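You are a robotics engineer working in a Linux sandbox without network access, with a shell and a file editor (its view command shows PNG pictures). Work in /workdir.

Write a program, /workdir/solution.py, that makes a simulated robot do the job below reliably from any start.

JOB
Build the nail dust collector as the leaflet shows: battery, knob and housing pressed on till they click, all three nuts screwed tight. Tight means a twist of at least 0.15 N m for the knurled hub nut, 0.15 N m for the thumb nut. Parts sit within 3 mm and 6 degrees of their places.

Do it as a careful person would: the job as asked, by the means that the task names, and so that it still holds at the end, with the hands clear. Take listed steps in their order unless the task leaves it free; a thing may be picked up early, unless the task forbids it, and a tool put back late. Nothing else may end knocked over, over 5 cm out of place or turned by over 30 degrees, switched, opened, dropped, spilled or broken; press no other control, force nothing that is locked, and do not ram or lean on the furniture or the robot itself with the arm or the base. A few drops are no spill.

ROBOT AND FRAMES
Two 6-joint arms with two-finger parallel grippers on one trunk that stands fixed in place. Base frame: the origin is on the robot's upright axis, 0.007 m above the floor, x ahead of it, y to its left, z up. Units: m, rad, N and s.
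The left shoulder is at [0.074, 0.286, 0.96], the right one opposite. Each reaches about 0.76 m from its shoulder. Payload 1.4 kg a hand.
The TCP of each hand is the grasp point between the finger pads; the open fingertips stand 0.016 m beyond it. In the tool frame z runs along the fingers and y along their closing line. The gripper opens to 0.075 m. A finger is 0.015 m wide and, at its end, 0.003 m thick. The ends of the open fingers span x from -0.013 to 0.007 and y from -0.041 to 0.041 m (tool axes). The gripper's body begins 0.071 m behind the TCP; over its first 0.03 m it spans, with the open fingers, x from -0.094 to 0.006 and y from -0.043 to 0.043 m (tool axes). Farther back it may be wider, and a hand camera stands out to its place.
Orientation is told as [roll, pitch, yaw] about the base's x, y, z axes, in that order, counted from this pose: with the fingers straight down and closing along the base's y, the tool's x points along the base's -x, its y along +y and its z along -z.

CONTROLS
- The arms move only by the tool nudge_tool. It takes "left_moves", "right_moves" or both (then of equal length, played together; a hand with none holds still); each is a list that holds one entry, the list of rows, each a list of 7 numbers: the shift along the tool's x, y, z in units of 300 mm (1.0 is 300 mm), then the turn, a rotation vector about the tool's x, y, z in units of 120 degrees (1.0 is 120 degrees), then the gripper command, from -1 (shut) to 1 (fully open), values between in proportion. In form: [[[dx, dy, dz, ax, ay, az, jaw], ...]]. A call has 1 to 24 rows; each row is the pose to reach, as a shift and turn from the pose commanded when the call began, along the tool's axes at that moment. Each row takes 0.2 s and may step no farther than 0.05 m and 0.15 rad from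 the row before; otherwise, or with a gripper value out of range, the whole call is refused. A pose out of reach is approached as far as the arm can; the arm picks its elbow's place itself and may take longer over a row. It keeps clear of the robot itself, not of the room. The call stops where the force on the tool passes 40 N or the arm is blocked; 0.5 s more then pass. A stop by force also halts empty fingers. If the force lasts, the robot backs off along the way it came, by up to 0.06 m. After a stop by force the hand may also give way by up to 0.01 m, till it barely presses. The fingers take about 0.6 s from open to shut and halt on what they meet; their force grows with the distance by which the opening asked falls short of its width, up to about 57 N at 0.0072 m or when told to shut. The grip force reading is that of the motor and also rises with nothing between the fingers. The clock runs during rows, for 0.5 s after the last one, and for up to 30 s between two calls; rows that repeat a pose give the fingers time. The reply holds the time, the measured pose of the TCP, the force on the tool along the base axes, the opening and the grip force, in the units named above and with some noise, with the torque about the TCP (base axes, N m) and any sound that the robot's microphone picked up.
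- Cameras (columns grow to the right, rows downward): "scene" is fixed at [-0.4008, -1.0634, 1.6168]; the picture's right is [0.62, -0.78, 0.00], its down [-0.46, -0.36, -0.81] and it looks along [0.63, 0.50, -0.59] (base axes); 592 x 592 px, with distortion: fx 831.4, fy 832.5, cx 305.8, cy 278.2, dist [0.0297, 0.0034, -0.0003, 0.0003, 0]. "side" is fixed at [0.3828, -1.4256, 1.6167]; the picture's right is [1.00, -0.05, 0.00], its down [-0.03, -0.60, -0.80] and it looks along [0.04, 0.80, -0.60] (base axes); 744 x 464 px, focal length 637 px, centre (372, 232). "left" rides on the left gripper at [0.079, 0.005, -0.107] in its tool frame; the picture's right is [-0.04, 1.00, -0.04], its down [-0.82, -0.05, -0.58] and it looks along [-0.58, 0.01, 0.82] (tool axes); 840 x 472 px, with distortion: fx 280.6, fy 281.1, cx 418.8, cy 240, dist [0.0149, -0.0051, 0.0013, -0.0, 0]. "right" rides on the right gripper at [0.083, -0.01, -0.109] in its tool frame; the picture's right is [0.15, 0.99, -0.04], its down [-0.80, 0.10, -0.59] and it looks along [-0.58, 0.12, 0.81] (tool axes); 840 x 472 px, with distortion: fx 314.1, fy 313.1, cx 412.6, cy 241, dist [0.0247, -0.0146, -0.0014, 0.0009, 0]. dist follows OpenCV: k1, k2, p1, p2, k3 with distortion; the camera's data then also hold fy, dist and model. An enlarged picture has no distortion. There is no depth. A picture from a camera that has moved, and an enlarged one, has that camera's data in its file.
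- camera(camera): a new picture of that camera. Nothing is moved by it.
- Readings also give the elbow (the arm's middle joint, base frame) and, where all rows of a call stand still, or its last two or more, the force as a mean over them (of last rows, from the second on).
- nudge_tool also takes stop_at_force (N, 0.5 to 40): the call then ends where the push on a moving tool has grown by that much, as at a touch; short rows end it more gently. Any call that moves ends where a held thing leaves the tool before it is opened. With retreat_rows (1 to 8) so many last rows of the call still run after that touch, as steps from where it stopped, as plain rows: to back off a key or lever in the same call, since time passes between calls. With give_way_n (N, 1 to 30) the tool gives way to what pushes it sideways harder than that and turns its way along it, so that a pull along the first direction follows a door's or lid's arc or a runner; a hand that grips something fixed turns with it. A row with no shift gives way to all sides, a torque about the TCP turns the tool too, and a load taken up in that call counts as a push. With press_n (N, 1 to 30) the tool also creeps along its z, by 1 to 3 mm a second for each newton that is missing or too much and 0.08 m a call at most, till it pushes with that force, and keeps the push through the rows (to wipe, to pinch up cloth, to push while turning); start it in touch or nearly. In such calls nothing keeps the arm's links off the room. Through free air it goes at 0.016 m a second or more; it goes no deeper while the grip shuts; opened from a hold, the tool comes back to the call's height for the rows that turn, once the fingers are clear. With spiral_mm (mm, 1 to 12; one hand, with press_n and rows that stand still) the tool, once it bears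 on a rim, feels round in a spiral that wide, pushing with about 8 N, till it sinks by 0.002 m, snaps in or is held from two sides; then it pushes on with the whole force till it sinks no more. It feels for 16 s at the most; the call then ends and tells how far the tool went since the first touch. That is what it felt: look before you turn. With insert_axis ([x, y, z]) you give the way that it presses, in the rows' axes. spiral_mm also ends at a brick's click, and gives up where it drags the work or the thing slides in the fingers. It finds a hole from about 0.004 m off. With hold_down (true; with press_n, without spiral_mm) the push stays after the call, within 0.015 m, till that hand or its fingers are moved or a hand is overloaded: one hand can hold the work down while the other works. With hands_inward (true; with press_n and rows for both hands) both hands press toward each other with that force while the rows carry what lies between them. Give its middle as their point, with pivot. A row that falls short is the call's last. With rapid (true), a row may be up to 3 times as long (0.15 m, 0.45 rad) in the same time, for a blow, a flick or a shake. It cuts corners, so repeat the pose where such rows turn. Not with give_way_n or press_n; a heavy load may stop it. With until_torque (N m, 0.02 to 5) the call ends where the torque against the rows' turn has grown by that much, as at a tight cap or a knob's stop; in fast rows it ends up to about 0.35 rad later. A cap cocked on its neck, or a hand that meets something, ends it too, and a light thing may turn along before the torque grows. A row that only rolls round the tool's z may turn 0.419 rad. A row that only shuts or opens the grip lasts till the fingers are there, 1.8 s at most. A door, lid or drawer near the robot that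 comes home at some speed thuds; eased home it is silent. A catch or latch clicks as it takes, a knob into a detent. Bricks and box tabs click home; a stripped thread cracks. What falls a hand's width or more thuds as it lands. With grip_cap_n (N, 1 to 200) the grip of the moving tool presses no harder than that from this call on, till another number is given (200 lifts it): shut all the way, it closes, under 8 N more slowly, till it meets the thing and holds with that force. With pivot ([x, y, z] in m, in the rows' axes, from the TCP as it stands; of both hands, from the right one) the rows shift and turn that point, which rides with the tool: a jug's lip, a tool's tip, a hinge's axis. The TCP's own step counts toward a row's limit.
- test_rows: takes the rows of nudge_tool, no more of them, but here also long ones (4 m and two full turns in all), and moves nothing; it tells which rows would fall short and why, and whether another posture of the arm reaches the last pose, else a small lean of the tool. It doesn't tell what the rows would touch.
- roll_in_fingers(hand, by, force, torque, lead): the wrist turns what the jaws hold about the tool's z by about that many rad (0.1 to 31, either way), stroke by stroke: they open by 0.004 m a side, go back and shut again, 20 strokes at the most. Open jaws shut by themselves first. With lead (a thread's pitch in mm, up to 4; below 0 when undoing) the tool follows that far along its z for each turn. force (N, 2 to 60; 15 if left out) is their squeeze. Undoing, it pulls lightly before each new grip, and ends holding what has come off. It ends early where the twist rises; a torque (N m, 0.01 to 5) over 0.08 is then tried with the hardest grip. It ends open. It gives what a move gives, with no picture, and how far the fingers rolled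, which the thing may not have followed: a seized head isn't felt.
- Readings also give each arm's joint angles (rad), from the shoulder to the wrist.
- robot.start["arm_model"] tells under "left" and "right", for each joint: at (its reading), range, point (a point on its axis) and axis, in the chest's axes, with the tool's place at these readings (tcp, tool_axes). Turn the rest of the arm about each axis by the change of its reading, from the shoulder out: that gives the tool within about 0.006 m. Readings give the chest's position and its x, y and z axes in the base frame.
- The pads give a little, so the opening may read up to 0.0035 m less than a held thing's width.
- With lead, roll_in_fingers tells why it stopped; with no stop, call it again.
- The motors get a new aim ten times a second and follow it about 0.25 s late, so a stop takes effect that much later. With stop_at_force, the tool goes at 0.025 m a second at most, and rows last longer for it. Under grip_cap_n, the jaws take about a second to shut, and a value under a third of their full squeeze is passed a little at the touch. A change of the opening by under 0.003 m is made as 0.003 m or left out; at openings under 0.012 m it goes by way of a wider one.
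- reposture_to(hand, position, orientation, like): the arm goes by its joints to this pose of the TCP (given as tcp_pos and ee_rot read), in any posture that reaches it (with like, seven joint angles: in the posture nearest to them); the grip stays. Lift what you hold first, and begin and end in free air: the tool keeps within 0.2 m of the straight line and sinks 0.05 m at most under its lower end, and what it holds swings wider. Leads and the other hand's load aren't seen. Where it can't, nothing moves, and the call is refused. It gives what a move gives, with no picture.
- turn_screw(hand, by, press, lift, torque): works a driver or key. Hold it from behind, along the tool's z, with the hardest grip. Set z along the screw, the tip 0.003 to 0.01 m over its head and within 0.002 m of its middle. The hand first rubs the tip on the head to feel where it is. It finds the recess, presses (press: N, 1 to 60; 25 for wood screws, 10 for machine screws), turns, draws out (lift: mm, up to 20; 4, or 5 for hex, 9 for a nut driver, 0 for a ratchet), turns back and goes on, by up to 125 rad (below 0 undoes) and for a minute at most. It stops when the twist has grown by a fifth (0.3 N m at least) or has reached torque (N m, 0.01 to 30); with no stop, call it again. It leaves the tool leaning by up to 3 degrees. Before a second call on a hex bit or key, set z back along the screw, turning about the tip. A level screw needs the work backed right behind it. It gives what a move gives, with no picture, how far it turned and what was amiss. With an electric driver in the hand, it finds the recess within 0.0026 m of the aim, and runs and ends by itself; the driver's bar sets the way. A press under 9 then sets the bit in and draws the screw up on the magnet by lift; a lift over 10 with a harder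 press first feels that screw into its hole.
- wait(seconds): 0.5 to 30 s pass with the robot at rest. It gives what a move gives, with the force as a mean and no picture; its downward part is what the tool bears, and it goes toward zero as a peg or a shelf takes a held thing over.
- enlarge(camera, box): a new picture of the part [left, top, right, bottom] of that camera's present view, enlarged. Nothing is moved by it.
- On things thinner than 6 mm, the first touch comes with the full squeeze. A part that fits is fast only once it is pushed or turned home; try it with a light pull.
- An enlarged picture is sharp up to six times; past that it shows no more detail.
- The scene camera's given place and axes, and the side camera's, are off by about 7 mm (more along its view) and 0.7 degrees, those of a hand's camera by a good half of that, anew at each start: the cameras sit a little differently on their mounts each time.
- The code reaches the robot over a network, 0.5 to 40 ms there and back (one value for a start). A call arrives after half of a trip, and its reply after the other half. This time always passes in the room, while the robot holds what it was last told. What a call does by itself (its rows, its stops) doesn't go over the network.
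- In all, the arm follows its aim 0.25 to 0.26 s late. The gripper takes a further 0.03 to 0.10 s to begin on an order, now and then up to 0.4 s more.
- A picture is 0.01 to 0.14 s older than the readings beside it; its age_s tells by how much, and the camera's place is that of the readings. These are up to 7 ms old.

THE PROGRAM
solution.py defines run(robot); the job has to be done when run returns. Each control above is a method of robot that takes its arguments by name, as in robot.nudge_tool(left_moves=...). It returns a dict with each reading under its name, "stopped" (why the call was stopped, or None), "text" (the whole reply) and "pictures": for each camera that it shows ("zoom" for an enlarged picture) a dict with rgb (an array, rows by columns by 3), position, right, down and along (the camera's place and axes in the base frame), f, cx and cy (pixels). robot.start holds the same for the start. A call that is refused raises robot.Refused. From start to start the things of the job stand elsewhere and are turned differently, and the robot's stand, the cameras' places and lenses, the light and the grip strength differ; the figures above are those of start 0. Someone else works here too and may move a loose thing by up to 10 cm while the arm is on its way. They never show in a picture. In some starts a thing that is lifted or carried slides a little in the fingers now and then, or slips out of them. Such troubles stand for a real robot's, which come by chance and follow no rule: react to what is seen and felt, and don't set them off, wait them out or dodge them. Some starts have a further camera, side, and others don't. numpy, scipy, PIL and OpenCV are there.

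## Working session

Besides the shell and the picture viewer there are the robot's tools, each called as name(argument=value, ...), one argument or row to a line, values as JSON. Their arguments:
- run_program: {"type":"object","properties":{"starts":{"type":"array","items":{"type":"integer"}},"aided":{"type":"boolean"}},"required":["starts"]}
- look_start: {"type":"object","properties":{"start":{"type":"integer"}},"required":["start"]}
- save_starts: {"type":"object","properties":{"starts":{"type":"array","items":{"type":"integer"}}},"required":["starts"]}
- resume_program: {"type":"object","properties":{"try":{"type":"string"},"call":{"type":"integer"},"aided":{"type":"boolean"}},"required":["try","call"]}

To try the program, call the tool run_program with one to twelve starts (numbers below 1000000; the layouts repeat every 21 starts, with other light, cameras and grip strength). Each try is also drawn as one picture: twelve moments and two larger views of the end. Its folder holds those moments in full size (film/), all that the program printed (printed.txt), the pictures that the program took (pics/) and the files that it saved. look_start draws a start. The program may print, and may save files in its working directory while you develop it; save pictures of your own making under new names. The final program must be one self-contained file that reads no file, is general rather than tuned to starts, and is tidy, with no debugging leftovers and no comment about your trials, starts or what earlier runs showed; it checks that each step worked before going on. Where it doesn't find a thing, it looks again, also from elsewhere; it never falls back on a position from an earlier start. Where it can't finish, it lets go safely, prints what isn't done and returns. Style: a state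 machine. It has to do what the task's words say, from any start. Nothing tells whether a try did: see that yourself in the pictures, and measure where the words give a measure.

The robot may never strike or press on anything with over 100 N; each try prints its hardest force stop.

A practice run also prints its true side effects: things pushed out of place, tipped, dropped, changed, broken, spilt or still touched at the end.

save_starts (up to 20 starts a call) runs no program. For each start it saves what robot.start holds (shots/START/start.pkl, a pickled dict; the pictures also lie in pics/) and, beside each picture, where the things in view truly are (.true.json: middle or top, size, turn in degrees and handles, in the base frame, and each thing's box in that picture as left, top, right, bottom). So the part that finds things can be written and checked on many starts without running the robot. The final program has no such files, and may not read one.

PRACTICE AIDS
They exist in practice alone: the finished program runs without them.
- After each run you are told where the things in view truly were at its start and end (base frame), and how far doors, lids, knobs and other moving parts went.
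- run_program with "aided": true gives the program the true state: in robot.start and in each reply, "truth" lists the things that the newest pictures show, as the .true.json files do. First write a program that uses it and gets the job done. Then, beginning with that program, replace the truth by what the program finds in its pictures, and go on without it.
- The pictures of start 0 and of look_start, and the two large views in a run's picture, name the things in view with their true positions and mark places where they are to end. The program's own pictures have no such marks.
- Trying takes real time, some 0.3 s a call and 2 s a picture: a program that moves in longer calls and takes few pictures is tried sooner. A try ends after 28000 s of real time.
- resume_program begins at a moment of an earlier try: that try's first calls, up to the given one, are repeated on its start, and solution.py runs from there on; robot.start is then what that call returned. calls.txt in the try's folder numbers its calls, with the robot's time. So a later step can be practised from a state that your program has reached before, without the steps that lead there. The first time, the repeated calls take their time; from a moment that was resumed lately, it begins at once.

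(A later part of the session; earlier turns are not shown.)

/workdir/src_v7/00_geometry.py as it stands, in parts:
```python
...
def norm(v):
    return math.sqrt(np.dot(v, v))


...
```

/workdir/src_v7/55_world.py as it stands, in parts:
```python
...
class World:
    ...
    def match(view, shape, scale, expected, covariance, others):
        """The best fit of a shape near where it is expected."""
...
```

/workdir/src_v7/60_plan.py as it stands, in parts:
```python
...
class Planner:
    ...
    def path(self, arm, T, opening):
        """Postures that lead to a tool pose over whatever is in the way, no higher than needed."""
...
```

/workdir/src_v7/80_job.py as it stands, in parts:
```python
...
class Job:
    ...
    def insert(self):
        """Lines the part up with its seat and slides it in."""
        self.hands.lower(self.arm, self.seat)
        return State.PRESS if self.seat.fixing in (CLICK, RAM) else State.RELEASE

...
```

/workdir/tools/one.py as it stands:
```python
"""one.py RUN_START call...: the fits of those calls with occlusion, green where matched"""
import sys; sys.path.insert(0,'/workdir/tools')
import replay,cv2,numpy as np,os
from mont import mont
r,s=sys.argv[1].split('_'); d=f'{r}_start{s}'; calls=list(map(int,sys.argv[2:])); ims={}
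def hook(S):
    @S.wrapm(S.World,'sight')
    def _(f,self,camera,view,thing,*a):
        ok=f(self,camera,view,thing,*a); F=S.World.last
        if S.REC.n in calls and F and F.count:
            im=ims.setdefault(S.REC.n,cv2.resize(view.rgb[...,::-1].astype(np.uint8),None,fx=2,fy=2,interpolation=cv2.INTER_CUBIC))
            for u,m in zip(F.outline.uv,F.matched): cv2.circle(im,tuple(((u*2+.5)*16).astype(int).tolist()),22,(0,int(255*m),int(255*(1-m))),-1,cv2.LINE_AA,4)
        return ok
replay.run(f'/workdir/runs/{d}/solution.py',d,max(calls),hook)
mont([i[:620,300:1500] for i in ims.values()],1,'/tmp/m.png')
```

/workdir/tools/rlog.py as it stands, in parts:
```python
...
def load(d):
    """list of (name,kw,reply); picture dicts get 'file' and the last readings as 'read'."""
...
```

```bash
cd /workdir && export OMP_NUM_THREADS=1 && cat src/45_motion.py && python tools/one.py 043_368 249 253 266 268; grep -n "POST" src/25_parts.py
```

```text
# ---------------------------------------------------------------- moving an arm

class Setback(Exception):
    """A step did not go as planned."""


class Arm(Posed):
    """An arm's readings and commands. T is where its tool is believed to be in truth."""
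    OFFSET = np.array([20, 20, 20, 25, 25, 50]) * 1e-3
    SLACK = np.array([2.5, 1.2, 1.5, 4, 4, 6]) * 1e-3
    SAG = np.array([3, 4, 12]) * 1e-3
    SLACK_TRAVEL = np.array([0.01, 0.1, 0.1, 0.05, 0.02, 0.02])

    def __init__(self, robot, belief, side):
        self.robot, self.belief, self.side = robot, belief, side
        self.sign = 1 if side == "right" else -1
        chest, model = np.array(robot.start["chest position"]), robot.start["arm_model"][side]
        self.base = chest + (0.06, -0.3 * self.sign, 0.0)
        self.faults = np.zeros(15)
        self.states = belief.enlist(self, np.concatenate([self.OFFSET, self.SLACK, self.SAG]))
        self.q, self.force, self.opening, self.load, self.clicked = None, np.zeros(3), FULL_OPENING, None, False
        self.read(robot.start)
        U, _, V = np.linalg.svd(np.array(model["tool_axes"]).T)
        self.note(pose(chest + model["tcp"], U @ V))
        self.aim = self.reading
        self.camera = Camera(belief, side, robot.start["pictures"][side], self)

    def read(self, reply):
        roll, pitch, yaw = reply[self.side + "_ee_rot"]
        self.note(pose(reply[self.side + "_tcp_pos"], rot_z(yaw) @ rot_y(pitch) @ rot_x(roll) @ rot_y(math.pi)))
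        self.width, self.squeeze = reply[self.side + "_gripper_width"], reply[self.side + "_grip_force"]
        self.grips = self.width > 0.4 * MM and self.squeeze > 0.6
        heard = str(reply.get("heard"))
        self.clicked = (self.clicked or "snap" in heard or "click" in heard) and "pop" not in heard
        self.twist = reply[self.side + "_ft_torque"][2]
        before, self.force = self.force, np.array(reply[self.side + "_contact_force"])
        self.doubt(max(0.0, norm(self.force - before) - 3) / 4)

    def doubt(self, times):
        """The joints may have given way by so many times their slack."""
        slack = self.states[6:12]
        self.belief.P[slack, slack] += (times * self.SLACK) ** 2

    def note(self, reading):
        """Takes a new reading of the tool's pose. What was known of the joints' slack fades as they move."""
        q = inverse(self.base, reading)
        if self.q is not None:
            moved = np.abs(q - self.q)
            kept = np.exp(-(moved + 0.1 * moved.max()) / self.SLACK_TRAVEL)
            slack, P = self.states[6:12], self.belief.P
            self.faults[6:12] *= kept
            P[slack] *= kept[:, None]
            P[:, slack] *= kept
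            P[slack, slack] += (1 - kept ** 2) * self.SLACK ** 2
        self.reading, self.q = reading, q
        self.effect = self.fault_effect(q)
        self.correct(0.0)

    def fault_effect(self, q):
        """How offsets, slack and sag under the arm's own weight add to the joint angles."""
        _, points, axes = forward(self.base, q)
        middles = [(points[1] + points[2]) / 2, (points[2] + points[3]) / 2, points[4] + 0.04 * axes[5]]
        weights = [-14.4 * UP, -9.6 * UP, -14.4 * UP]
        effect = np.hstack([np.eye(6), np.eye(6), np.zeros((6, 3))])
        for i in range(3):
            effect[i + 1, 12 + i] = np.cross(middles[i:] - points[i + 1], weights[i:]).sum(0) @ axes[1]
        return effect

    def correct(self, change):
        self.faults += change
        self.true_q = self.q + self.effect @ self.faults
        self.T = forward(self.base, self.true_q)[0]

    def jacobian(self):
        T, points, axes = forward(self.base, self.true_q)
        J = np.zeros((6, Belief.SIZE))
        J[:, self.states] = np.vstack([np.cross(axes, T[:3, 3] - points).T, axes.T]) @ self.effect
        return J

    def within_reach(self, T):
        q = inverse(self.base, T)
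        bent = q + max(0.0, JOINT_LOW[2] - q[2]) * np.array([0, -0.49, 1, -0.51, 0, 0])
        return T if leeway(q) > 0 else forward(self.base, np.clip(bent, JOINT_LOW, JOINT_HIGH))[0]

    def aims_for(self, postures):
        """The commands that lead the arm, which is now in free air, through these true joint angles."""
        lag = inverse(self.base, self.aim) - self.q
        return [forward(self.base, q + lag - self.fault_effect(q) @ self.faults)[0] for q in postures]

    def play(self, aims, opening=None, pace=0.045, **options):
        """Commands these poses one after the other, by pace (m) a row. Tells why it was stopped, if it was."""
        self.opening = self.opening if opening is None else min(opening, FULL_OPENING)
        aims = dense([self.aim] + [self.within_reach(aim) for aim in aims], pace)
        for first in range(0, len(aims), 18):
            steps = [inv(self.aim) @ aim for aim in aims[first:first + 18]]
            rows = [[*(S[:3, 3] / 0.3), *(rot_log(S[:3, :3]) / (120 * DEG)), 2 * self.opening / FULL_OPENING - 1]
                    for S in steps]
            reply = self.robot.nudge_tool(**{self.side + "_moves": [np.array(rows).tolist()]}, **options)
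            self.read(reply)
            self.aim = self.reading if reply["stopped"] else aims[first + len(steps) - 1]
            if reply["stopped"]:
                return reply["stopped"]
        return None

    def move(self, aims, opening=None, pace=0.045):
        """The robot may take a light grip for a lost one. While the fingers still feel the thing, the move goes on."""
        for _ in range(4):
            stopped = self.play(aims, opening, pace)
            if not (stopped and "left the tool" in stopped and self.opening and self.grips):
                break
            aims = aims[np.argmin([norm(gap(aim, self.reading)[:3]) for aim in aims]):]
        if stopped:
            raise Setback(f"the {self.side} arm was stopped: {stopped}")

    def rise(self, dz, pace=0.015):
        self.move([raised(self.aim, dz)], pace=pace)

    def relax(self, dz=0.0):
        """Ends whatever push the tool gives, and rises by so much."""
        self.move([raised(self.reading, dz)] * 2, pace=0.006)

    def go(self, T, gain=1.0, pace=0.01):
        """Moves the tool straight towards a true pose, and lets it come to rest."""
        self.move([nudged(self.aim, gap(T, self.T) * gain)] * 3, pace=pace)

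    def jaws(self, opening):
        if self.play([self.aim] * (3 if opening else 1), opening):
            self.play([self.aim] * 2, opening)

    def pinch(self, opening):
        """Closes the fingers lightly on a soft thing, at about this opening. If they overshoot, they start afresh."""
        for attempt in range(8):
            if attempt:
                self.jaws(opening + (6 + attempt) * MM)
            for _ in range(5):
                before = self.width
                if not self.play([self.aim] * 10, opening) and abs(self.width - before) < 0.15 * MM:
                    break
            if -0.3 * MM < self.width - opening < 0.9 * MM:
                if self.squeeze > 1.7:
                    return
                opening -= 0.15 * MM


def dense(poses, pace=0.045):
    """The poses after the first, with as many between them as the rows' limits need."""
    rows = []
    for A, B in zip(poses, poses[1:]):
        d = gap(B, A)
        count = int(max(norm(d[:3]) / pace, norm(d[3:]) / 0.145)) + 1
        rows += [nudged(A, d * (k + 1) / count) for k in range(count)]
    return rows
CHECK: the damper does not sit in its place
stop at 269
quit
5:FAN_X, POST, PLATE_TOP, POD_TOP, BAY_FLOOR, STUD_Y = -28, 40, 12, 32.9, 19, 71
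28:        s.pin(*apply(place, (POST, POST, 0))[:2], (PLATE_TOP, 33.75))
75:        x, y, _ = apply(place, (POST * math.sqrt(2), 0, 0))
```

View /tmp/m.png

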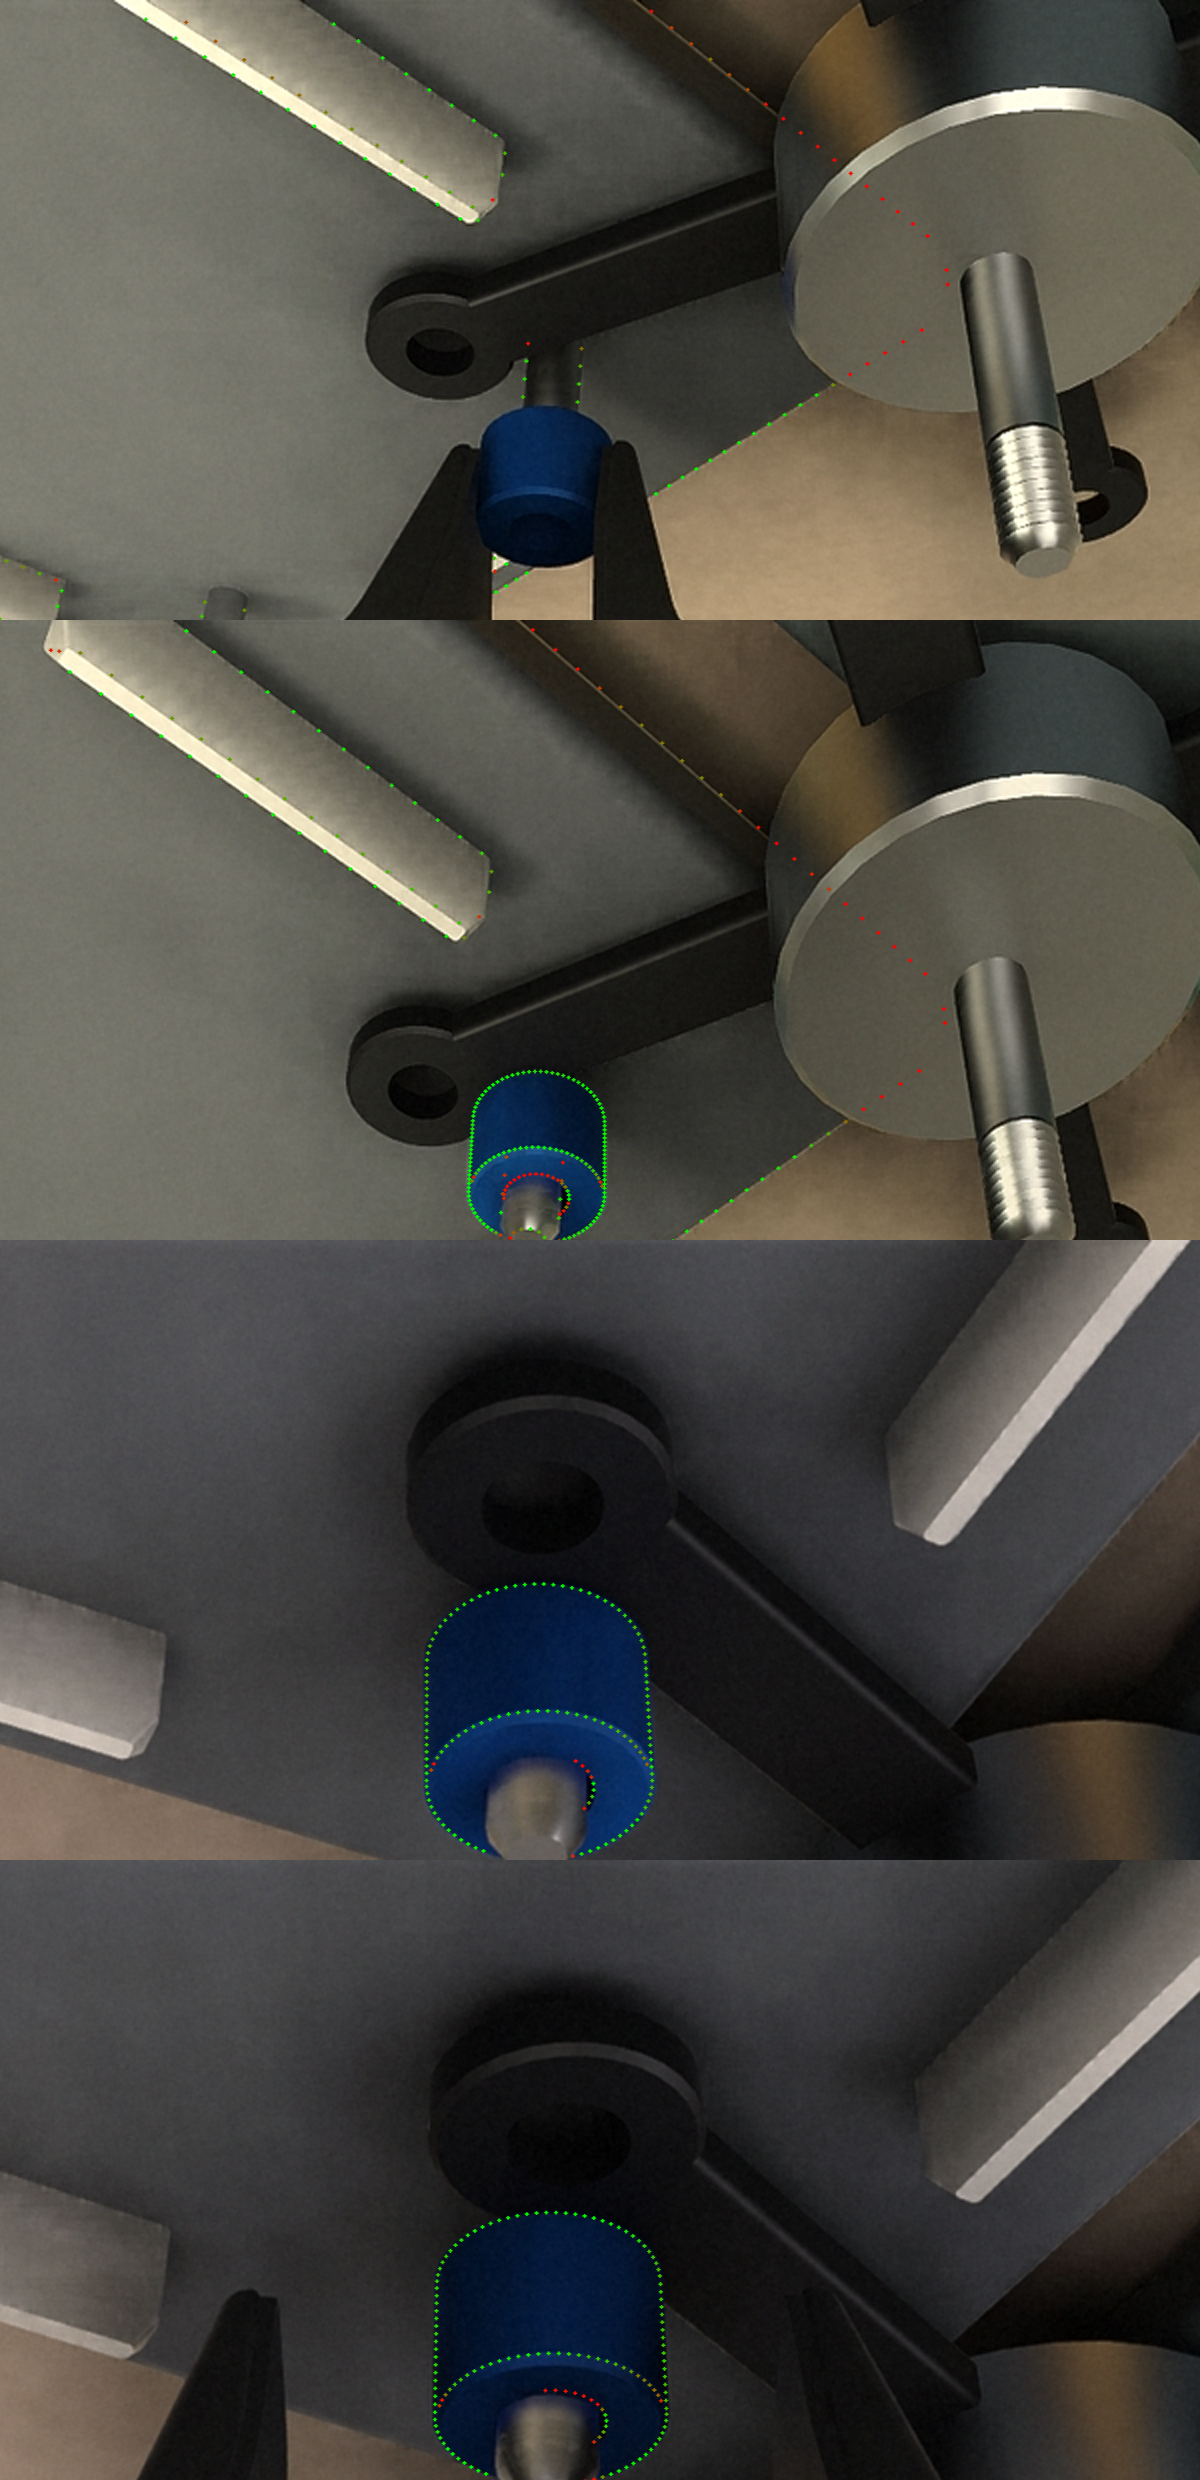

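```bash
cd /workdir && export OMP_NUM_THREADS=1 && cat > tools/track.py <<'E'
"""track.py RUN_START name [mm]: when a thing truly moved"""
import sys; sys.path.insert(0,'/workdir/tools')
import rlog,numpy as np
r,s=sys.argv[1].split('_'); L=rlog.load(f'{r}_start{s}'); last=None; th=float(sys.argv[3]) if len(sys.argv)>3 else 4
for i,(n,kw,rep) in enumerate(L):
    for t in rep.get('truth') or []:
        if sys.argv[2] in t['name']:
            c=np.array(t['centre'])*1e3
            if last is None or np.linalg.norm(c-last)>th: print(i,c,t.get('yaw'),t.get('tilt')); last=c
E
python tools/track.py 043_368 motor; echo; python tools/track.py 043_368 chassis; ./lg 043_368 0 240 'STATE (appr|set_d|carry)'; cat runs/043_start368/printed.txt | head -30
```

```text
0 [453.  75. 768.] 72.0 0
48 [453.  76. 795.] 72.0 0
50 [434. 117. 790.] 31.0 1
52 [433. 117. 773.] 30.0 0
53 [433. 118. 769.] 30.0 0
198 [504.  26. 771.] -62.0 3
284 [498.  26. 794.] -64.0 4
286 [498.  27. 813.] -64.0 8
291 [494.  29. 841.] -63.0 15
305 [ 561. -223.  801.] -91.0 5
306 [ 573. -220.  778.] -96.0 10
311 [ 576. -218.  776.] -96.0 15
344 [ 579. -219.  780.] -100.0 17
352 [ 581. -218.  784.] -100.0 20
358 [ 585. -214.  780.] -98.0 20
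367 [ 586. -215.  776.] -98.0 15
371 [ 590. -214.  779.] -98.0 19
412 [ 588. -214.  775.] -98.0 14
419 [ 592. -214.  777.] -98.0 17
595 [ 593. -214.  805.] -98.0 19
597 [438. -62. 789.] -75.0 1
599 [441. -61. 770.] -75.0 2
601 [441. -61. 764.] -75.0 2
603 [443. -59. 761.] -74.0 1
617 [444. -58. 787.] -74.0 0
619 [ 478. -240.  823.] -160.0 7
621 [ 480. -240.  812.] -160.0 7
623 [ 479. -241.  808.] -160.0 7
631 [ 480. -239.  803.] -160.0 7
633 [ 480. -239.  796.] -160.0 8
815 [ 472. -252.  795.] -177.0 7
817 [ 469. -255.  795.] 179.0 7
819 [ 465. -258.  795.] 172.0 8
824 [ 462. -261.  795.] 169.0 6
825 [ 471. -251.  794.] 175.0 7
829 [ 460. -275.  797.] 167.0 7
832 [ 441. -297.  799.] 158.0 13
835 [ 428. -312.  796.] 149.0 14

0 [573. -85. 758.] -83.0 0
70 [563. -93. 801.] -83.0 3
72 [466. -94. 781.] -83.0 1
74 [466. -94. 762.] -83.0 1
166 [467. -94. 758.] -83.0 0
284 [463. -94. 769.] -82.0 6
286 [466. -91. 778.] -81.0 10
291 [466. -85. 792.] -80.0 18
305 [ 458. -254.  773.] -155.0 9
306 [ 462. -252.  769.] -156.0 7
361 [ 457. -252.  770.] -160.0 7
808 [ 453. -252.  769.] -164.0 7
815 [ 445. -256.  769.] -177.0 7
818 [ 441. -258.  769.] 175.0 7
822 [ 436. -258.  769.] 169.0 7
825 [ 443. -251.  768.] 175.0 7
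829 [ 436. -270.  770.] 167.0 7
832 [ 421. -285.  770.] 158.0 13
835 [ 410. -296.  767.] 149.0 15
39 p33  STATE approach knob motor left cost 8.5 [430. 150.] r 0.46 tilt 7 w 34 
49 p37  STATE carry knob motor left cost 8.2 [445. 120.] r 0.46 tilt 6 w 33 
50 p37  STATE set_down knob 
60 p39  STATE approach knob chassis right cost 0.2 [475. -90.] r 0.56 tilt 14 w 53 
71 p43  STATE carry knob chassis right cost 0.0 [475. -90.] r 0.55 tilt 11 w 53 
72 p43  STATE set_down knob 
83 p45  STATE approach knob knob right cost 1.0 seat r 0.50 tilt 7 w 22 
93 p49  STATE carry knob knob right cost 0.5 seat r 0.50 tilt 6 w 20 
120 p61  STATE approach battery battery right cost 8.5 [504. -408.6] r 0.38 tilt 40 w 45 
130 p65  STATE carry battery battery right cost 6.4 [504. -408.6] r 0.38 tilt 41 w 45 
132 p65  STATE set_down battery 
143 p67  STATE approach battery battery right cost 0.3 seat r 0.46 tilt 7 w 34 
153 p71  STATE carry battery battery right cost 0.5 seat r 0.46 tilt 7 w 33 
188 p87  STATE approach damper damper right cost 0.1 seat r 0.49 tilt 7 w 14 
204 p92  STATE carry damper damper right cost 0.8 seat r 0.49 tilt 7 w 12 
220 p99  STATE approach damper damper left cost 2.5 seat r 0.31 tilt 21 w 14 
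235 p103  STATE carry damper damper left cost 2.7 seat r 0.31 tilt 20 w 12 
CHECK: the damper does not sit in its place
INSERT: the chassis is not where it was expected
INSERT: the chassis is not where it was expected
CHECK: the damper does not sit in its place
APPROACH: the motor is not where it was expected
SCREW: the fingers missed the hub nut
SCREW: the chassis is not where it was expected
SCREW: the chassis is not where it was expected
SCREW: the chassis is not where it was expected
SCREW: the chassis is not where it was expected
Not done: hub nut screwed tight; housing put in place; grille used crosswise to press the housing home; filter put in place; grille put in place; thumb nut screwed tight; thumb nut screwed tight.
```

```bash
cd /workdir && export OMP_NUM_THREADS=1 && python tools/track.py 043_368 motor -1 | awk '$1>=50 && $1<=205' | awk '{printf "%s %s %s %s %s|", $1,$2,$3,$4,$5}'; echo; ./lg 043_368 50 64 | cut -c1-150; ./lg 043_368 186 200 | cut -c1-150; ls runs/043_start368; cat runs/043_start368/calls.txt | sed -n '186,200p' | cut -c1-150
```

```text
50 [434. 117. 790.] 31.0|51 [434. 117. 790.] 31.0|52 [433. 117. 773.] 30.0|53 [433. 118. 769.] 30.0|54 [433. 118. 768.] 30.0|55 [433. 118. 768.] 30.0|56 [433. 118. 768.] 30.0|57 [433. 118. 768.] 30.0|58 [433. 118. 768.] 30.0|59 [433. 118. 768.] 30.0|60 [433. 118. 768.] 30.0|61 [433. 118. 768.] 30.0|62 [433. 118. 768.] 30.0|63 [433. 118. 768.] 30.0|64 [433. 118. 768.] 30.0|65 [433. 118. 768.] 30.0|66 [433. 118. 768.] 30.0|67 [433. 118. 768.] 30.0|68 [433. 118. 768.] 30.0|69 [433. 118. 768.] 30.0|70 [433. 118. 768.] 30.0|71 [433. 118. 768.] 30.0|72 [433. 118. 768.] 30.0|73 [433. 118. 768.] 30.0|74 [433. 118. 768.] 30.0|75 [433. 118. 768.] 30.0|76 [433. 118. 768.] 30.0|77 [433. 118. 768.] 30.0|78 [433. 118.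 768.] 30.0|79 [433. 118. 768.] 30.0|80 [433. 118. 768.] 30.0|81 [433. 118. 768.] 30.0|82 [433. 118. 768.] 30.0|83 [433. 118. 768.] 30.0|84 [433. 118. 768.] 30.0|85 [433. 118. 768.] 30.0|86 [433. 118. 768.] 30.0|87 [433. 118. 768.] 30.0|88 [433. 118. 768.] 30.0|89 [433. 118. 768.] 30.0|90 [433. 118. 768.] 30.0|91 [433. 118. 768.] 30.0|92 [433. 118. 768.] 30.0|93 [433. 118. 768.] 30.0|94 [433. 118. 768.] 30.0|95 [433. 118. 768.] 30.0|96 [433. 118. 768.] 30.0|97 [433. 118. 768.] 30.0|98 [433. 118. 768.] 30.0|99 [433. 118. 768.] 30.0|100 [433. 118. 768.] 30.0|101 [433. 118. 768.] 30.0|102 [433. 118. 768.] 30.0|103 [433. 118. 768.] 30.0|104 [433. 118. 768.] 30.0|105 [433. 118. 768.] 30.0|106 [433. 118. 768.] 30.0|107 [433. 118. 768.] 30.0|108 [433. 118. 768.] 30.0|109 [433. 118. 768.] 30.0|110 [433. 118. 768.] 30.0|111 [433. 118. 768.] 30.0|112 [433. 118. 768.] 30.0|113 [433. 118. 768.] 30.0|114 [433. 118. 768.] 30.0|115 [433. 118. 768.] 30.0|116 [433. 118. 768.] 30.0|117 [433. 118. 768.] 30.0|118 [433. 118. 768.] 30.0|119 [433. 118. 768.] 30.0|120 [433. 118. 768.] 30.0|121 [433. 118. 768.] 30.0|122 [433. 118. 768.] 30.0|123 [433. 118. 768.] 30.0|124 [433. 118. 768.] 30.0|125 [433. 118. 768.] 30.0|126 [433. 118. 768.] 30.0|127 [433. 118. 768.] 30.0|128 [433. 118. 768.] 30.0|129 [433. 118. 768.] 30.0|130 [433. 118. 768.] 30.0|131 [433. 118. 768.] 30.0|132 [433. 118. 768.] 30.0|133 [433. 118. 768.] 30.0|134 [433. 118. 768.] 30.0|135 [433. 118. 768.] 30.0|136 [433. 118. 768.] 30.0|137 [433. 118. 768.] 30.0|138 [433. 118. 768.] 30.0|139 [433. 118. 768.] 30.0|140 [433. 118. 768.] 30.0|141 [433. 118. 768.] 30.0|142 [433. 118. 768.] 30.0|143 [433. 118. 768.] 30.0|144 [433. 118. 768.] 30.0|145 [433. 118. 768.] 30.0|146 [433. 118. 768.] 30.0|147 [433. 118. 768.] 30.0|148 [433. 118. 768.]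 30.0|149 [433. 118. 768.] 30.0|150 [433. 118. 768.] 30.0|151 [433. 118. 768.] 30.0|152 [433. 118. 768.] 30.0|153 [433. 118. 768.] 30.0|154 [433. 118. 768.] 30.0|155 [433. 118. 768.] 30.0|156 [433. 118. 768.] 30.0|157 [433. 118. 768.] 30.0|158 [433. 118. 768.] 30.0|159 [433. 118. 768.] 30.0|160 [433. 118. 768.] 30.0|161 [433. 118. 768.] 30.0|162 [433. 118. 768.] 30.0|163 [433. 118. 768.] 30.0|164 [433. 118. 768.] 30.0|165 [433. 118. 768.] 30.0|166 [433. 118. 768.] 30.0|167 [433. 118. 768.] 30.0|168 [433. 118. 768.] 30.0|169 [433. 118. 768.] 30.0|170 [433. 118. 768.] 30.0|171 [433. 118. 768.] 30.0|172 [433. 118. 768.] 30.0|173 [433. 118. 768.] 30.0|174 [433. 118. 768.] 30.0|175 [433. 118. 768.] 30.0|176 [433. 118. 768.] 30.0|177 [433. 118. 768.] 30.0|178 [433. 118. 768.] 30.0|179 [433. 118. 768.] 30.0|180 [433. 118. 768.] 30.0|181 [433. 118. 768.] 30.0|182 [433. 118. 768.] 30.0|183 [433. 118. 768.] 30.0|184 [433. 118. 768.] 30.0|185 [433. 118. 768.] 30.0|186 [433. 118. 768.] 30.0|187 [433. 118. 768.] 30.0|188 [433. 118. 768.] 30.0|189 [433. 118. 768.] 30.0|190 [433. 118. 768.] 30.0|191 [433. 118. 768.] 30.0|192 [433. 118. 768.] 30.0|193 [433. 118. 768.] 30.0|194 [433. 118. 768.] 30.0|195 [433. 118. 768.] 30.0|196 [433. 118. 768.] 30.0|197 [433. 118. 768.] 30.0|198 [504. 26. 771.] -62.0|199 [504. 26. 771.] -62.0|200 [504. 26. 771.] -62.0|201 [504. 26. 771.] -62.0|202 [504. 26. 771.] -62.0|203 [504. 26. 771.] -62.0|204 [504. 26. 771.] -62.0|205 [504. 26. 771.] -62.0|
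50 p37  mv l 10 F [-1.1 0.2 0.0] w 33.4 56.6 z 0.7879 
50 p37  STATE set_down knob 
51 p38  held motor ok 0.87/0.89 err [12.3 2.9 2.9] tilt 0/1 
52 p38  mv l 4 F [0.3 0.2 0.0] w 33.4 56.7 z 0.7698 
53 p38  mv l 1 F [0.3 0.2 0.7] w 33.4 56.8 z 0.7669 
54 p38  mv l 1 F [-1.2 0.0 2.6] w 33.4 57.2 z 0.7652 
55 p38  mv l 1 F [-0.4 -0.5 5.9] w 33.4 57.1 z 0.7644 
56 p38  mv l 2 F [1.8 -0.6 0.5] w 33.4 56.9 z 0.7652 
57 p38  mv l 3 F [0.4 0.2 -0.3] w 43.4 0.0 z 0.7651 
58 p38  mv l 7 F [0.6 0.3 -1.0] w 43.4 0.0 z 0.8164 
59 p38  mv l 1 F [0.4 -0.1 -0.9] w 43.4 0.0 z 0.8163 
60 p39  sight l motor ok 0.82 sh 0.85 su 0 [-0.1 -0.8 -1. 4.2 1.2 0.9] err [10.8 0.9 2.9] tilt 0/0 
60 p39  STATE choose knob scale 0.989 cpu 19 real 106 
60 p39  STATE approach knob chassis right cost 0.2 [475. -90.] r 0.56 tilt 14 w 53 
61 p39  mv l 12 F [0.9 -0.9 0.6] w 75.0 0.0 z 1.0374 
62 p39  mv r 16 F [-5.9 -1.2 -1.3] w 69.0 0.1 z 0.8559 
63 p40  sight r chassis ok 0.79 sh 0.88 su 0 [0.2 -0.4 -0.3 -0.2 1.2 3.6] err [6.9 0. 2.3] tilt 0/0 
64 p40  mv r 3 F [3.3 1.1 0.3] w 69.0 0.0 z 0.8162 
186 p86  mv r 5 F [1.4 0.5 -2.1] w 43.2 0.1 z 0.8236 
187 p86  mv r 1 F [0.1 -0.1 -2.0] w 43.2 0.1 z 0.8234 
188 p87  sight r chassis ok 0.87 sh 0.39 su 1 [-0.7 0.8 -0.8 -1.6 -2.7 -0.5] err [6.4 2.2 0.7] tilt 0/0 
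188 p87  sight r battery ok 0.90 sh 0.75 su 1 [0. -0.1 -0.2 -1.1 -5.9 0.3] err [5.8 1.9 1.2] tilt 1/1 
188 p87  fit [0. -0.1 0.1 1.8 -5.3 -0.4] lag [0.4 -0.1 2.2] F [0.1 -0.1 -2.] 
188 p87  STATE check battery 
188 p87  STATE choose damper scale 0.989 cpu 30 real 324 
188 p87  STATE approach damper damper right cost 0.1 seat r 0.49 tilt 7 w 14 
189 p87  mv r 11 F [-1.4 -1.5 0.7] w 30.2 0.0 z 0.8339 
190 p88  exam right damper ok 0.91 sh 1.00 [378.2 72.1 749.9] err [7.1 1.9 0.7] tilt 0/0 
191 p88  mv r 4 F [-0.3 0.4 0.3] w 30.2 0.1 z 0.7936 
192 p89  sight r damper ok 0.90 sh 1.00 su 1 [0.2 0.9 -0. 2.7 5.9 52.8] err [6.9 2.7 0.7] tilt 0/0 
193 p89  mv r 5 F [-1.0 -2.6 0.5] w 30.2 0.1 z 0.7921 
194 p90  sight r damper ok 0.90 sh 1.00 su 1 [0.5 1.6 -0.1 2.6 9.1 42.5] err [6.3 3.8 0.9] tilt 1/0 
194 p90  STATE grasp damper 
195 p90  mv r 5 F [-0.6 -0.5 -0.3] w 30.2 0.1 z 0.7674 
196 p91  sight r damper ok 0.86 sh 1.00 su 2 [-0.2 -0.7 -0. 3.2 8. 27.] err [6.8 3.7 0.8] tilt 1/0 
197 p91  mv r 3 F [-2.4 -1.5 0.5] w 30.2 0.0 z 0.7639 
198 p91  mv r 10 F [1.6 1.5 2.1] w 10.4 8.9 z 0.7634 
199 p91  mv r 10 F [2.0 2.2 1.8] w 10.4 8.0 z 0.7633 
200 p91  mv r 3 F [0.3 0.7 -1.6] w 18.4 0.0 z 0.7632 
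calls.txt
film
film.png
fits.pkl
log.pkl
my.txt
pics
printed.txt
solution.py
186 176.6 s nudge_tool
187 177.4 s nudge_tool
188 177.4 s enlarge
189 180.3 s nudge_tool
190 180.3 s enlarge
191 182.0 s nudge_tool
192 182.0 s enlarge
193 183.6 s nudge_tool
194 183.7 s enlarge
195 185.3 s nudge_tool
196 185.3 s enlarge
197 186.5 s nudge_tool
198 189.5 s nudge_tool
199 192.0 s nudge_tool
200 193.3 s nudge_tool
```

```bash
cd /workdir && ls runs | sed 's/_start.*//' | uniq -c | tr '\n' ' '; cat src/57_scout.py
```

```text
     11 013      10 014       2 017       4 018       6 019       6 020      12 021      12 022      12 023      12 024      12 025      12 026       1 027      12 028       1 029       1 030       1 031       1 032       1 033      12 034       6 035      12 036       1 037      12 038      12 039       3 040       1 041      12 042      12 043 

# ---------------------------------------------------------------- finding things

class Scout:
    """Searches whole pictures for the things whose places are not known, and maps the table."""
    CELL = 2 * MM
    GROUND = np.stack(np.meshgrid(np.arange(0.1, 0.9, CELL), np.arange(-0.9, 0.6, CELL), 0.0, indexing="ij"), -1)[:, :, 0]

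    def __init__(self, world):
        self.world, self.mistaken = world, []

    def overhead(self, camera, view, height, unmasked=()):
        """A view laid onto a plane over the table: the cells' places and colours, and which show nothing known."""
        bare = np.ones(view.rgb.shape[:2], np.uint8)
        for shape, scale, T in self.world.occluders(camera, [*self.world.boards, *unmasked]):
            for *_, corners in shape.solids:
                corners = apply(T, corners * MM * scale)
                if corners[:, 2].min() > 0.02:
                    cv2.fillConvexPoly(bare, cv2.convexHull(np.rint(view.project(corners)).astype(np.int32)), 0)
        places = self.GROUND + UP * (self.world.table.T[2, 3] + height)
        uv = view.project(apply(inv(camera.T), places)).astype(np.float32)
        return places, view.colours(uv, 0.7), cv2.remap(cv2.erode(bare, np.ones((5, 5))), uv, None, cv2.INTER_NEAREST) > 0

    def clues(self, camera, view, kind):
        """Places where the view shows a blot of a kind's colour and size, the likeliest first."""
        world, height = self.world, kind.shape.middle[2] + Board.THICKNESS / 2
        perches = [thing for thing in world.things
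                   if world.boards and thing.scaled and kind.colour not in thing.shape.materials]
        places, colours, bare = self.overhead(camera, view, height, perches)
        suits = likeness(colours, kind.colour)[0] * bare
        if not kind.small:
            light = np.log(colours.mean(-1) + 12)
            suits *= ramp(cv2.morphologyEx(light, cv2.MORPH_GRADIENT, np.ones((3, 3))), 0.05, 0.2)
        size = kind.shape.extent / self.CELL
        stride = max(1, int(size / 5))
        blots = cv2.blur(cv2.blur(suits, (int(0.7 * size) | 1,) * 2), (int(0.7 * size) | 1,) * 2)[::stride, ::stride]
        peaks = np.argwhere((blots == ndimage.maximum_filter(blots, 7)) & (blots > 0.03))
        ring = np.array([rot_z(a)[:2, 0] for a in np.arange(12) * math.pi / 6]) * 1.6 * size / stride
        around = ndimage.map_coordinates(blots, (peaks[:, None] + ring).transpose(2, 0, 1), order=1, mode="nearest")
        strength = blots[tuple(peaks.T)] - np.sort(around, 1)[:, -3 if kind.small else -5]
        found = []
        for k in np.argsort(-strength):
            place = places[tuple(peaks[k] * stride)]
            if (strength[k] > (0.1 if kind.small else 0.02) and all(norm(place - p) > kind.shape.extent / 2 for p in found)
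                    and min(norm((place - arm.base)[:2]) for arm in world.arms) < 0.8 + kind.shape.extent):
                found.append(place)
        eye, lift = camera.T[:3, 3], UP * kind.shape.middle[2]
        others = [thing for thing in world.things + world.boards if thing not in perches]
        return [world.cast(eye - lift, place[None] - lift, others)[0] + lift for place in found[:kind.count + 4]]

    def guesses(self, camera, view, thing, place, radius, best=1):
        """The poses near a place, in the camera's frame, that suit a view best."""
        back, known = inv(camera.T), sum(other.known for other in self.world.things)
        unsure = thing.kind.turns == ROUND or thing.dropped and best > 1 or known < 2
        depths = (1.0, 0.925, 1.075) if unsure else (1.0,)
        poses = [pose(apply(back, place) * depth, back[:3, :3] @ R) @ pose(-thing.shape.middle * thing.scale)
                 for depth in depths for R in thing.kind.attitudes(thing.dropped)]
        return search(view, thing.shape, thing.scale, poses, radius, self.others(camera, thing), best)

    def others(self, camera, thing):
        return self.world.occluders(camera, self.world.boards + [thing])

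    def examine(self, camera, thing, place, radius=0.012, least_share=0.6):
        """Takes a close picture of a place, and enters the thing if it is there."""
        world, shape, others = self.world, thing.shape, self.others(camera, thing)
        view = world.snap(camera, place[None], 1.3 * shape.extent + radius)
        if not view:
            return False

        def fitted(T, reach):
            return Fit(view, shape, thing.scale, T, T, np.diag(spread(20, 6) ** 2), others, reach)

        def middle(fit):
            return apply(camera.T @ fit.T, shape.middle * thing.scale)

        def merit(fit):
            upright = abs((camera.T @ fit.T)[2, 2]) > math.cos(12 * DEG)
            return fit.score * min(1.0, fit.share / (0.8 if thing.kind.small else 0.6)) + 0.05 * upright

        guesses = self.guesses(camera, view, thing, place, radius, 7 if thing.kind.small or thing.dropped else 3)
        fits = [fitted(T, reach) for _, T, reach in guesses]
        if thing.known:
            fits.append(fitted(thing.seen_from(camera), 12.0))
        fits += [fitted(fit.T @ change, 8.0) for fit in fits for change in thing.kind.lookalikes]
        near = radius + 0.3 * shape.extent + 0.01 + 0.12 * norm(place - camera.T[:3, 3])
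        fit = max((fit for fit in fits if norm(middle(fit) - place) < near), key=merit, default=None)
        least_score = 0.8 if thing.kind is LEAFLET else 0.58 if thing.kind.turns == ROUND else 0.52
        least_share *= 1.0 if shape is thing.kind.shape else 0.3
        if fit is None or fit.score < least_score or fit.share < least_share or not self.vacant(middle(fit), thing):
            return False
        length, breadth = np.linalg.svd(fit.outline.uv - fit.outline.uv.mean(0), compute_uv=False)
        if breadth < 0.1 * length:  # A sheet seen edge on would match any straight edge.
            return False
        ray = unit(middle(fit) - camera.T[:3, 3])
        if fit.score < 0.8 and any(kind is thing.kind and norm(np.cross(ray, spot - middle(fit))) < 0.02
                                   for kind, spot in self.mistaken):
            return False
        thing.shape = thing.kind.shape
        thing.put(camera, camera.T @ fit.T, spread(50, 10))
        world.accept(camera, thing, fit)
        world.rest(thing)
        thing.known, thing.dropped = True, False
        return True

    def leads(self, views, thing):
        """Cameras and places that are worth a close picture, the most promising first."""
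        clues = [(rank, camera, place) for camera, view in views.items()
                 for rank, place in enumerate(self.clues(camera, view, thing.kind))]
        doubtful = []
        for _, camera, place in sorted(clues, key=lambda clue: clue[0] + 2 * norm(clue[2] - clue[1].T[:3, 3])):
            if self.vacant(place, thing):
                for score, T, _ in self.guesses(camera, views[camera], thing, place, 0.6 * thing.shape.extent):
                    lead = camera, apply(camera.T @ T, thing.shape.middle * thing.scale)
                    if score > (0.62 if thing.kind.small else 0.45):
                        yield lead
                    elif score > 0.25:
                        doubtful.append((score, lead))
        for _, lead in sorted(doubtful, key=lambda item: -item[0])[:thing.kind.count + 2]:
            if self.vacant(lead[1], thing):
                yield lead

    def vacant(self, place, thing):
        return all(norm((other.middle - place)[:2]) > (0.01 if thing.known else 0.02)
                   for other in self.world.all(thing.kind) if other.known and other is not thing)

    def scan(self, cameras):
        world = self.world
        views = {camera: world.picture(camera) for camera in cameras}
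        for kind in sorted(KIT, key=lambda kind: not all(thing.known for thing in world.all(kind))):
            missing = [thing for thing in world.all(kind) if not thing.known]
            for camera, place in self.leads(views, missing[0]) if missing else ():
                if self.examine(camera, missing[-1], place) and missing.pop() and not missing:
                    break
            if not kind.small and kind is not LEAFLET and not missing and not world.boards:
                for camera, view in views.items():
                    world.sight(camera, view, world.all(kind)[0])
        return views

    def votes(self, views, among):
        """For each cell, how many views show board there, how many the table top and how many something else."""
        votes = np.zeros((3, *among.shape), np.float32)
        for camera, view in views.items():
            _, colours, bare = self.overhead(camera, view, Board.THICKNESS)
            r, g, b = np.moveaxis(np.log(colours + 12), -1, 0)
            shade = np.stack([r - b, g - (r + b) / 2, 0.3 * g], -1)
            samples = shade[bare & (among > 0)]
            if len(samples) > 5000:
                samples = samples[np.argsort(samples[:, 0])]
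                cool, warm = np.median(samples[:len(samples) // 3], 0), np.median(samples[-len(samples) // 5:], 0)
                board, top = (np.linalg.norm(shade - c, axis=-1) < norm(warm - cool) / 2 for c in (cool, warm))
                votes += np.array([board, top, ~board & ~top]) * bare * (1.0 if camera.parent else 0.5)
        return votes

    def map_table(self, views):
        """Enters the two boards, which lie among the parts."""
        world, cells = self.world, self.GROUND[..., :2]
        middles = np.array([thing.middle[:2] for thing in world.things if thing.known and thing.scaled])
        among = np.zeros(cells.shape[:2], np.uint8)
        cv2.fillConvexPoly(among, cv2.convexHull(((middles - cells[0, 0]) / self.CELL)[:, ::-1].astype(np.int32)), 1)
        board, top, other = self.votes(views, among)
        evidence = board - top - 0.3 * other

        def square(p, points):
            local = np.abs((points - p[:2]) @ rot_z(p[2] * 7)[:2, :2])
            return ramp(p[3] / 2 - np.maximum(local[..., 0], local[..., 1]), -self.CELL, self.CELL)

        for _ in range(2):
            trusted = np.where(among, evidence, np.minimum(evidence, 0))
            start = cells[among > 0][cv2.blur(trusted, (int(0.27 / self.CELL),) * 2)[among > 0].argmax()]
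            near = np.linalg.norm(cells - start, axis=-1) < 0.26
            points, values, p = cells[near], evidence[near], np.array([*start, 0.0, 0.29])
            for _ in range(2):
                options = dict(initial_simplex=p + 0.015 * np.eye(5, 4), xatol=2e-4, fatol=3)
                p = optimize.minimize(lambda p: -values @ square(p, points) + ((p[3] - 0.29) / MM) ** 2 / 5, p,
                                      method="Nelder-Mead", options=options).x
            world.boards.append(Board(world.belief, p[3]))
            landmark = min((thing for thing in world.things if thing.known and not thing.kind.small),
                           key=lambda thing: norm(thing.middle[:2] - p[:2]))
            world.boards[-1].lay(world.table, landmark, pose((*p[:2], 0), rot_z(p[2] * 7)))
            evidence = evidence - 9 * square(p, cells)
```

```bash
cd /workdir && export OMP_NUM_THREADS=1 && cat > tools/jumps.py <<'E'
"""sudden moves of single things that were not near a hand"""
import sys,glob,os,pickle,re,numpy as np
for d in sorted(glob.glob('/workdir/runs/0[2-9]*')):
    if not os.path.exists(d+'/log.pkl') or not os.path.exists(d+'/my.txt'): continue
    f=open(d+'/log.pkl','rb'); last={}; i=-1
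    st=[(int(m[1]),m[2]) for m in (re.match(r'\[(\d+) .*STATE (.*)',l) for l in open(d+'/my.txt')) if m]
    while 1:
        try: n,kw,r=pickle.load(f)
        except Exception: break
        i+=1
        if 'time' not in r: continue
        now={}
        for t in r.get('truth') or []: now.setdefault(t['name'],[]).append(np.array(t['centre']))
        hands=[np.array(r[s+'_tcp_pos']) for s in('left','right')]
        for k,v in now.items():
            if k in last and len(v)==len(last[k]):
                for a in v:
                    dd=min(np.linalg.norm(a-b) for b in last[k])
                    if dd>0.02:
                        b=max(last[k],key=lambda b:min(np.linalg.norm(b-x) for x in v))
                        if min(np.linalg.norm(a-h) for h in hands)>0.075 and abs(a[2]-b[2])<0.012:
                            s=[x for c,x in st if c<i and x.startswith('approach')]; s2=[x for c,x in st if c<i]
                            print(d[-12:],i,k,round(np.linalg.norm(a-b)*1e3),'hand',round(min(np.linalg.norm(b-h) for h in hands)*1e3),'|',s2[-1].split()[0],'|',s and s[-1].split(' cost')[0][9:])
        if now: last=now
E
timeout 550 python tools/jumps.py
```

```text
020_start127 440 fan damper 88 hand 45 | approach | damper damper right
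022_start174 544 fan housing 214 hand 280 | carry | housing housing left
022_start180 140 fan damper 65 hand 42 | approach | damper damper right
022_start180 143 fan damper 23 hand 77 | recover | damper damper right
024_start197 111 battery pack 72 hand 59 | approach | battery battery right
024_start197 191 thumb nut 27 hand 133 | carry | battery battery right
024_start197 226 collector chassis 22 hand 79 | carry | battery battery right
024_start216 226 fan damper 75 hand 44 | approach | damper damper left
024_start223 83 battery pack 57 hand 56 | approach | battery battery right
024_start225 83 battery pack 53 hand 93 | approach | battery battery left
024_start226 141 fan damper 46 hand 83 | approach | damper damper right
024_start226 145 fan damper 26 hand 94 | recover | damper damper right
025_start251 172 fan motor 56 hand 134 | approach | damper damper left
026_start231 421 fan housing 116 hand 88 | carry | damper housing right
026_start231 426 fan damper 27 hand 150 | rake | damper housing right
026_start231 427 fan damper 24 hand 150 | rake | damper housing right
026_start231 428 fan damper 21 hand 149 | rake | damper housing right
026_start231 429 fan damper 25 hand 154 | rake | damper housing right
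026_start231 430 fan damper 24 hand 153 | rake | damper housing right
026_start231 431 fan damper 21 hand 150 | rake | damper housing right
026_start237 95 thumb nut 61 hand 98 | set_down | battery battery right
026_start238 328 fan damper 61 hand 83 | approach | damper damper right
026_start243 235 fan damper 66 hand 46 | approach | damper damper right
026_start252 435 fan housing 113 hand 86 | carry | damper housing right
026_start252 440 fan damper 26 hand 147 | rake | damper housing right
026_start252 441 fan damper 23 hand 149 | rake | damper housing right
026_start252 442 fan damper 22 hand 152 | rake | damper housing right
026_start252 443 fan damper 24 hand 152 | rake | damper housing right
026_start252 444 fan damper 23 hand 152 | rake | damper housing right
026_start252 445 fan damper 23 hand 152 | rake | damper housing right
026_start273 378 fan housing 120 hand 90 | carry | damper housing right
026_start273 383 fan damper 23 hand 146 | rake | damper housing right
026_start273 384 fan damper 25 hand 149 | rake | damper housing right
026_start273 385 fan damper 24 hand 151 | rake | damper housing right
026_start273 386 fan damper 20 hand 152 | rake | damper housing right
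026_start273 387 fan damper 26 hand 154 | rake | damper housing right
026_start273 388 fan damper 23 hand 155 | rake | damper housing right
026_start294 392 fan housing 116 hand 88 | carry | damper housing right
026_start294 397 fan damper 24 hand 149 | rake | damper housing right
026_start294 398 fan damper 25 hand 150 | rake | damper housing right
026_start294 399 fan damper 24 hand 154 | rake | damper housing right
026_start294 400 fan damper 23 hand 152 | rake | damper housing right
026_start294 401 fan damper 24 hand 153 | rake | damper housing right
026_start294 402 fan damper 24 hand 154 | rake | damper housing right
034_start253 119 impeller 92 hand 101 | approach | knob knob right
034_start263 314 fan damper 75 hand 39 | approach | damper damper left
034_start266 44 speed knob 75 hand 42 | approach | knob knob right
034_start269 101 battery pack 74 hand 98 | approach | battery battery right
038_start315 499 fan housing 114 hand 87 | carry | damper housing right
038_start315 504 fan damper 25 hand 150 | rake | damper housing right
038_start315 505 fan damper 23 hand 150 | rake | damper housing right
038_start315 506 fan damper 26 hand 154 | rake | damper housing right
038_start315 507 fan damper 26 hand 154 | rake | damper housing right
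038_start315 509 fan damper 26 hand 156 | rake | damper housing right
038_start336 387 fan damper 24 hand 143 | rake | damper housing right
038_start336 388 fan damper 22 hand 145 | rake | damper housing right
038_start336 389 fan damper 25 hand 147 | rake | damper housing right
038_start336 390 fan damper 24 hand 149 | rake | damper housing right
038_start336 391 fan damper 25 hand 151 | rake | damper housing right
038_start336 392 fan damper 21 hand 150 | rake | damper housing right
040_start339 328 knurled hub nut 52 hand 98 | set_down | damper housing left
040_start357 294 impeller 31 hand 168 | carry | damper damper right
040_start357 399 fan housing 116 hand 85 | carry | damper housing right
040_start357 404 fan damper 27 hand 149 | rake | damper housing right
040_start357 405 fan damper 24 hand 149 | rake | damper housing right
040_start357 406 fan damper 22 hand 150 | rake | damper housing right
040_start357 407 fan damper 24 hand 153 | rake | damper housing right
040_start357 408 fan damper 22 hand 154 | rake | damper housing right
040_start357 409 fan damper 24 hand 154 | rake | damper housing right
042_start347 506 collector chassis 57 hand 136 | carry | hub nut hub nut right
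042_start347 506 fan damper 145 hand 188 | carry | hub nut hub nut right
042_start347 506 fan damper 69 hand 188 | carry | hub nut hub nut right
042_start347 506 fan damper 73 hand 188 | carry | hub nut hub nut right
042_start347 506 fan damper 143 hand 188 | carry | hub nut hub nut right
042_start347 506 pleated filter 38 hand 168 | carry | hub nut hub nut right
042_start347 506 top grille 35 hand 340 | carry | hub nut hub nut right
042_start347 506 speed knob 47 hand 106 | carry | hub nut hub nut right
042_start347 506 thumb nut 48 hand 165 | carry | hub nut hub nut right
042_start348 314 fan housing 218 hand 172 | carry | damper housing left
042_start348 328 fan housing 215 hand 264 | carry | damper housing left
042_start355 344 fan damper 85 hand 47 | approach | damper damper right
043_start361 644 thumb nut 51 hand 87 | approach | thumb nut thumb nut right
043_start367 94 pleated filter 30 hand 100 | approach | knob filter right
043_start368 198 fan motor 116 hand 81 | grasp | damper damper right
043_start368 305 speed knob 108 hand 136 | carry | damper damper right
043_start368 815 fan damper 26 hand 82 | screw | hub nut hub nut right
043_start368 815 battery pack 20 hand 100 | screw | hub nut hub nut right
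043_start368 829 fan damper 29 hand 75 | screw | hub nut hub nut right
043_start368 832 fan damper 33 hand 78 | screw | hub nut hub nut right
043_start368 832 battery pack 20 hand 101 | screw | hub nut hub nut right
043_start368 835 fan damper 27 hand 79 | screw | hub nut hub nut right
```

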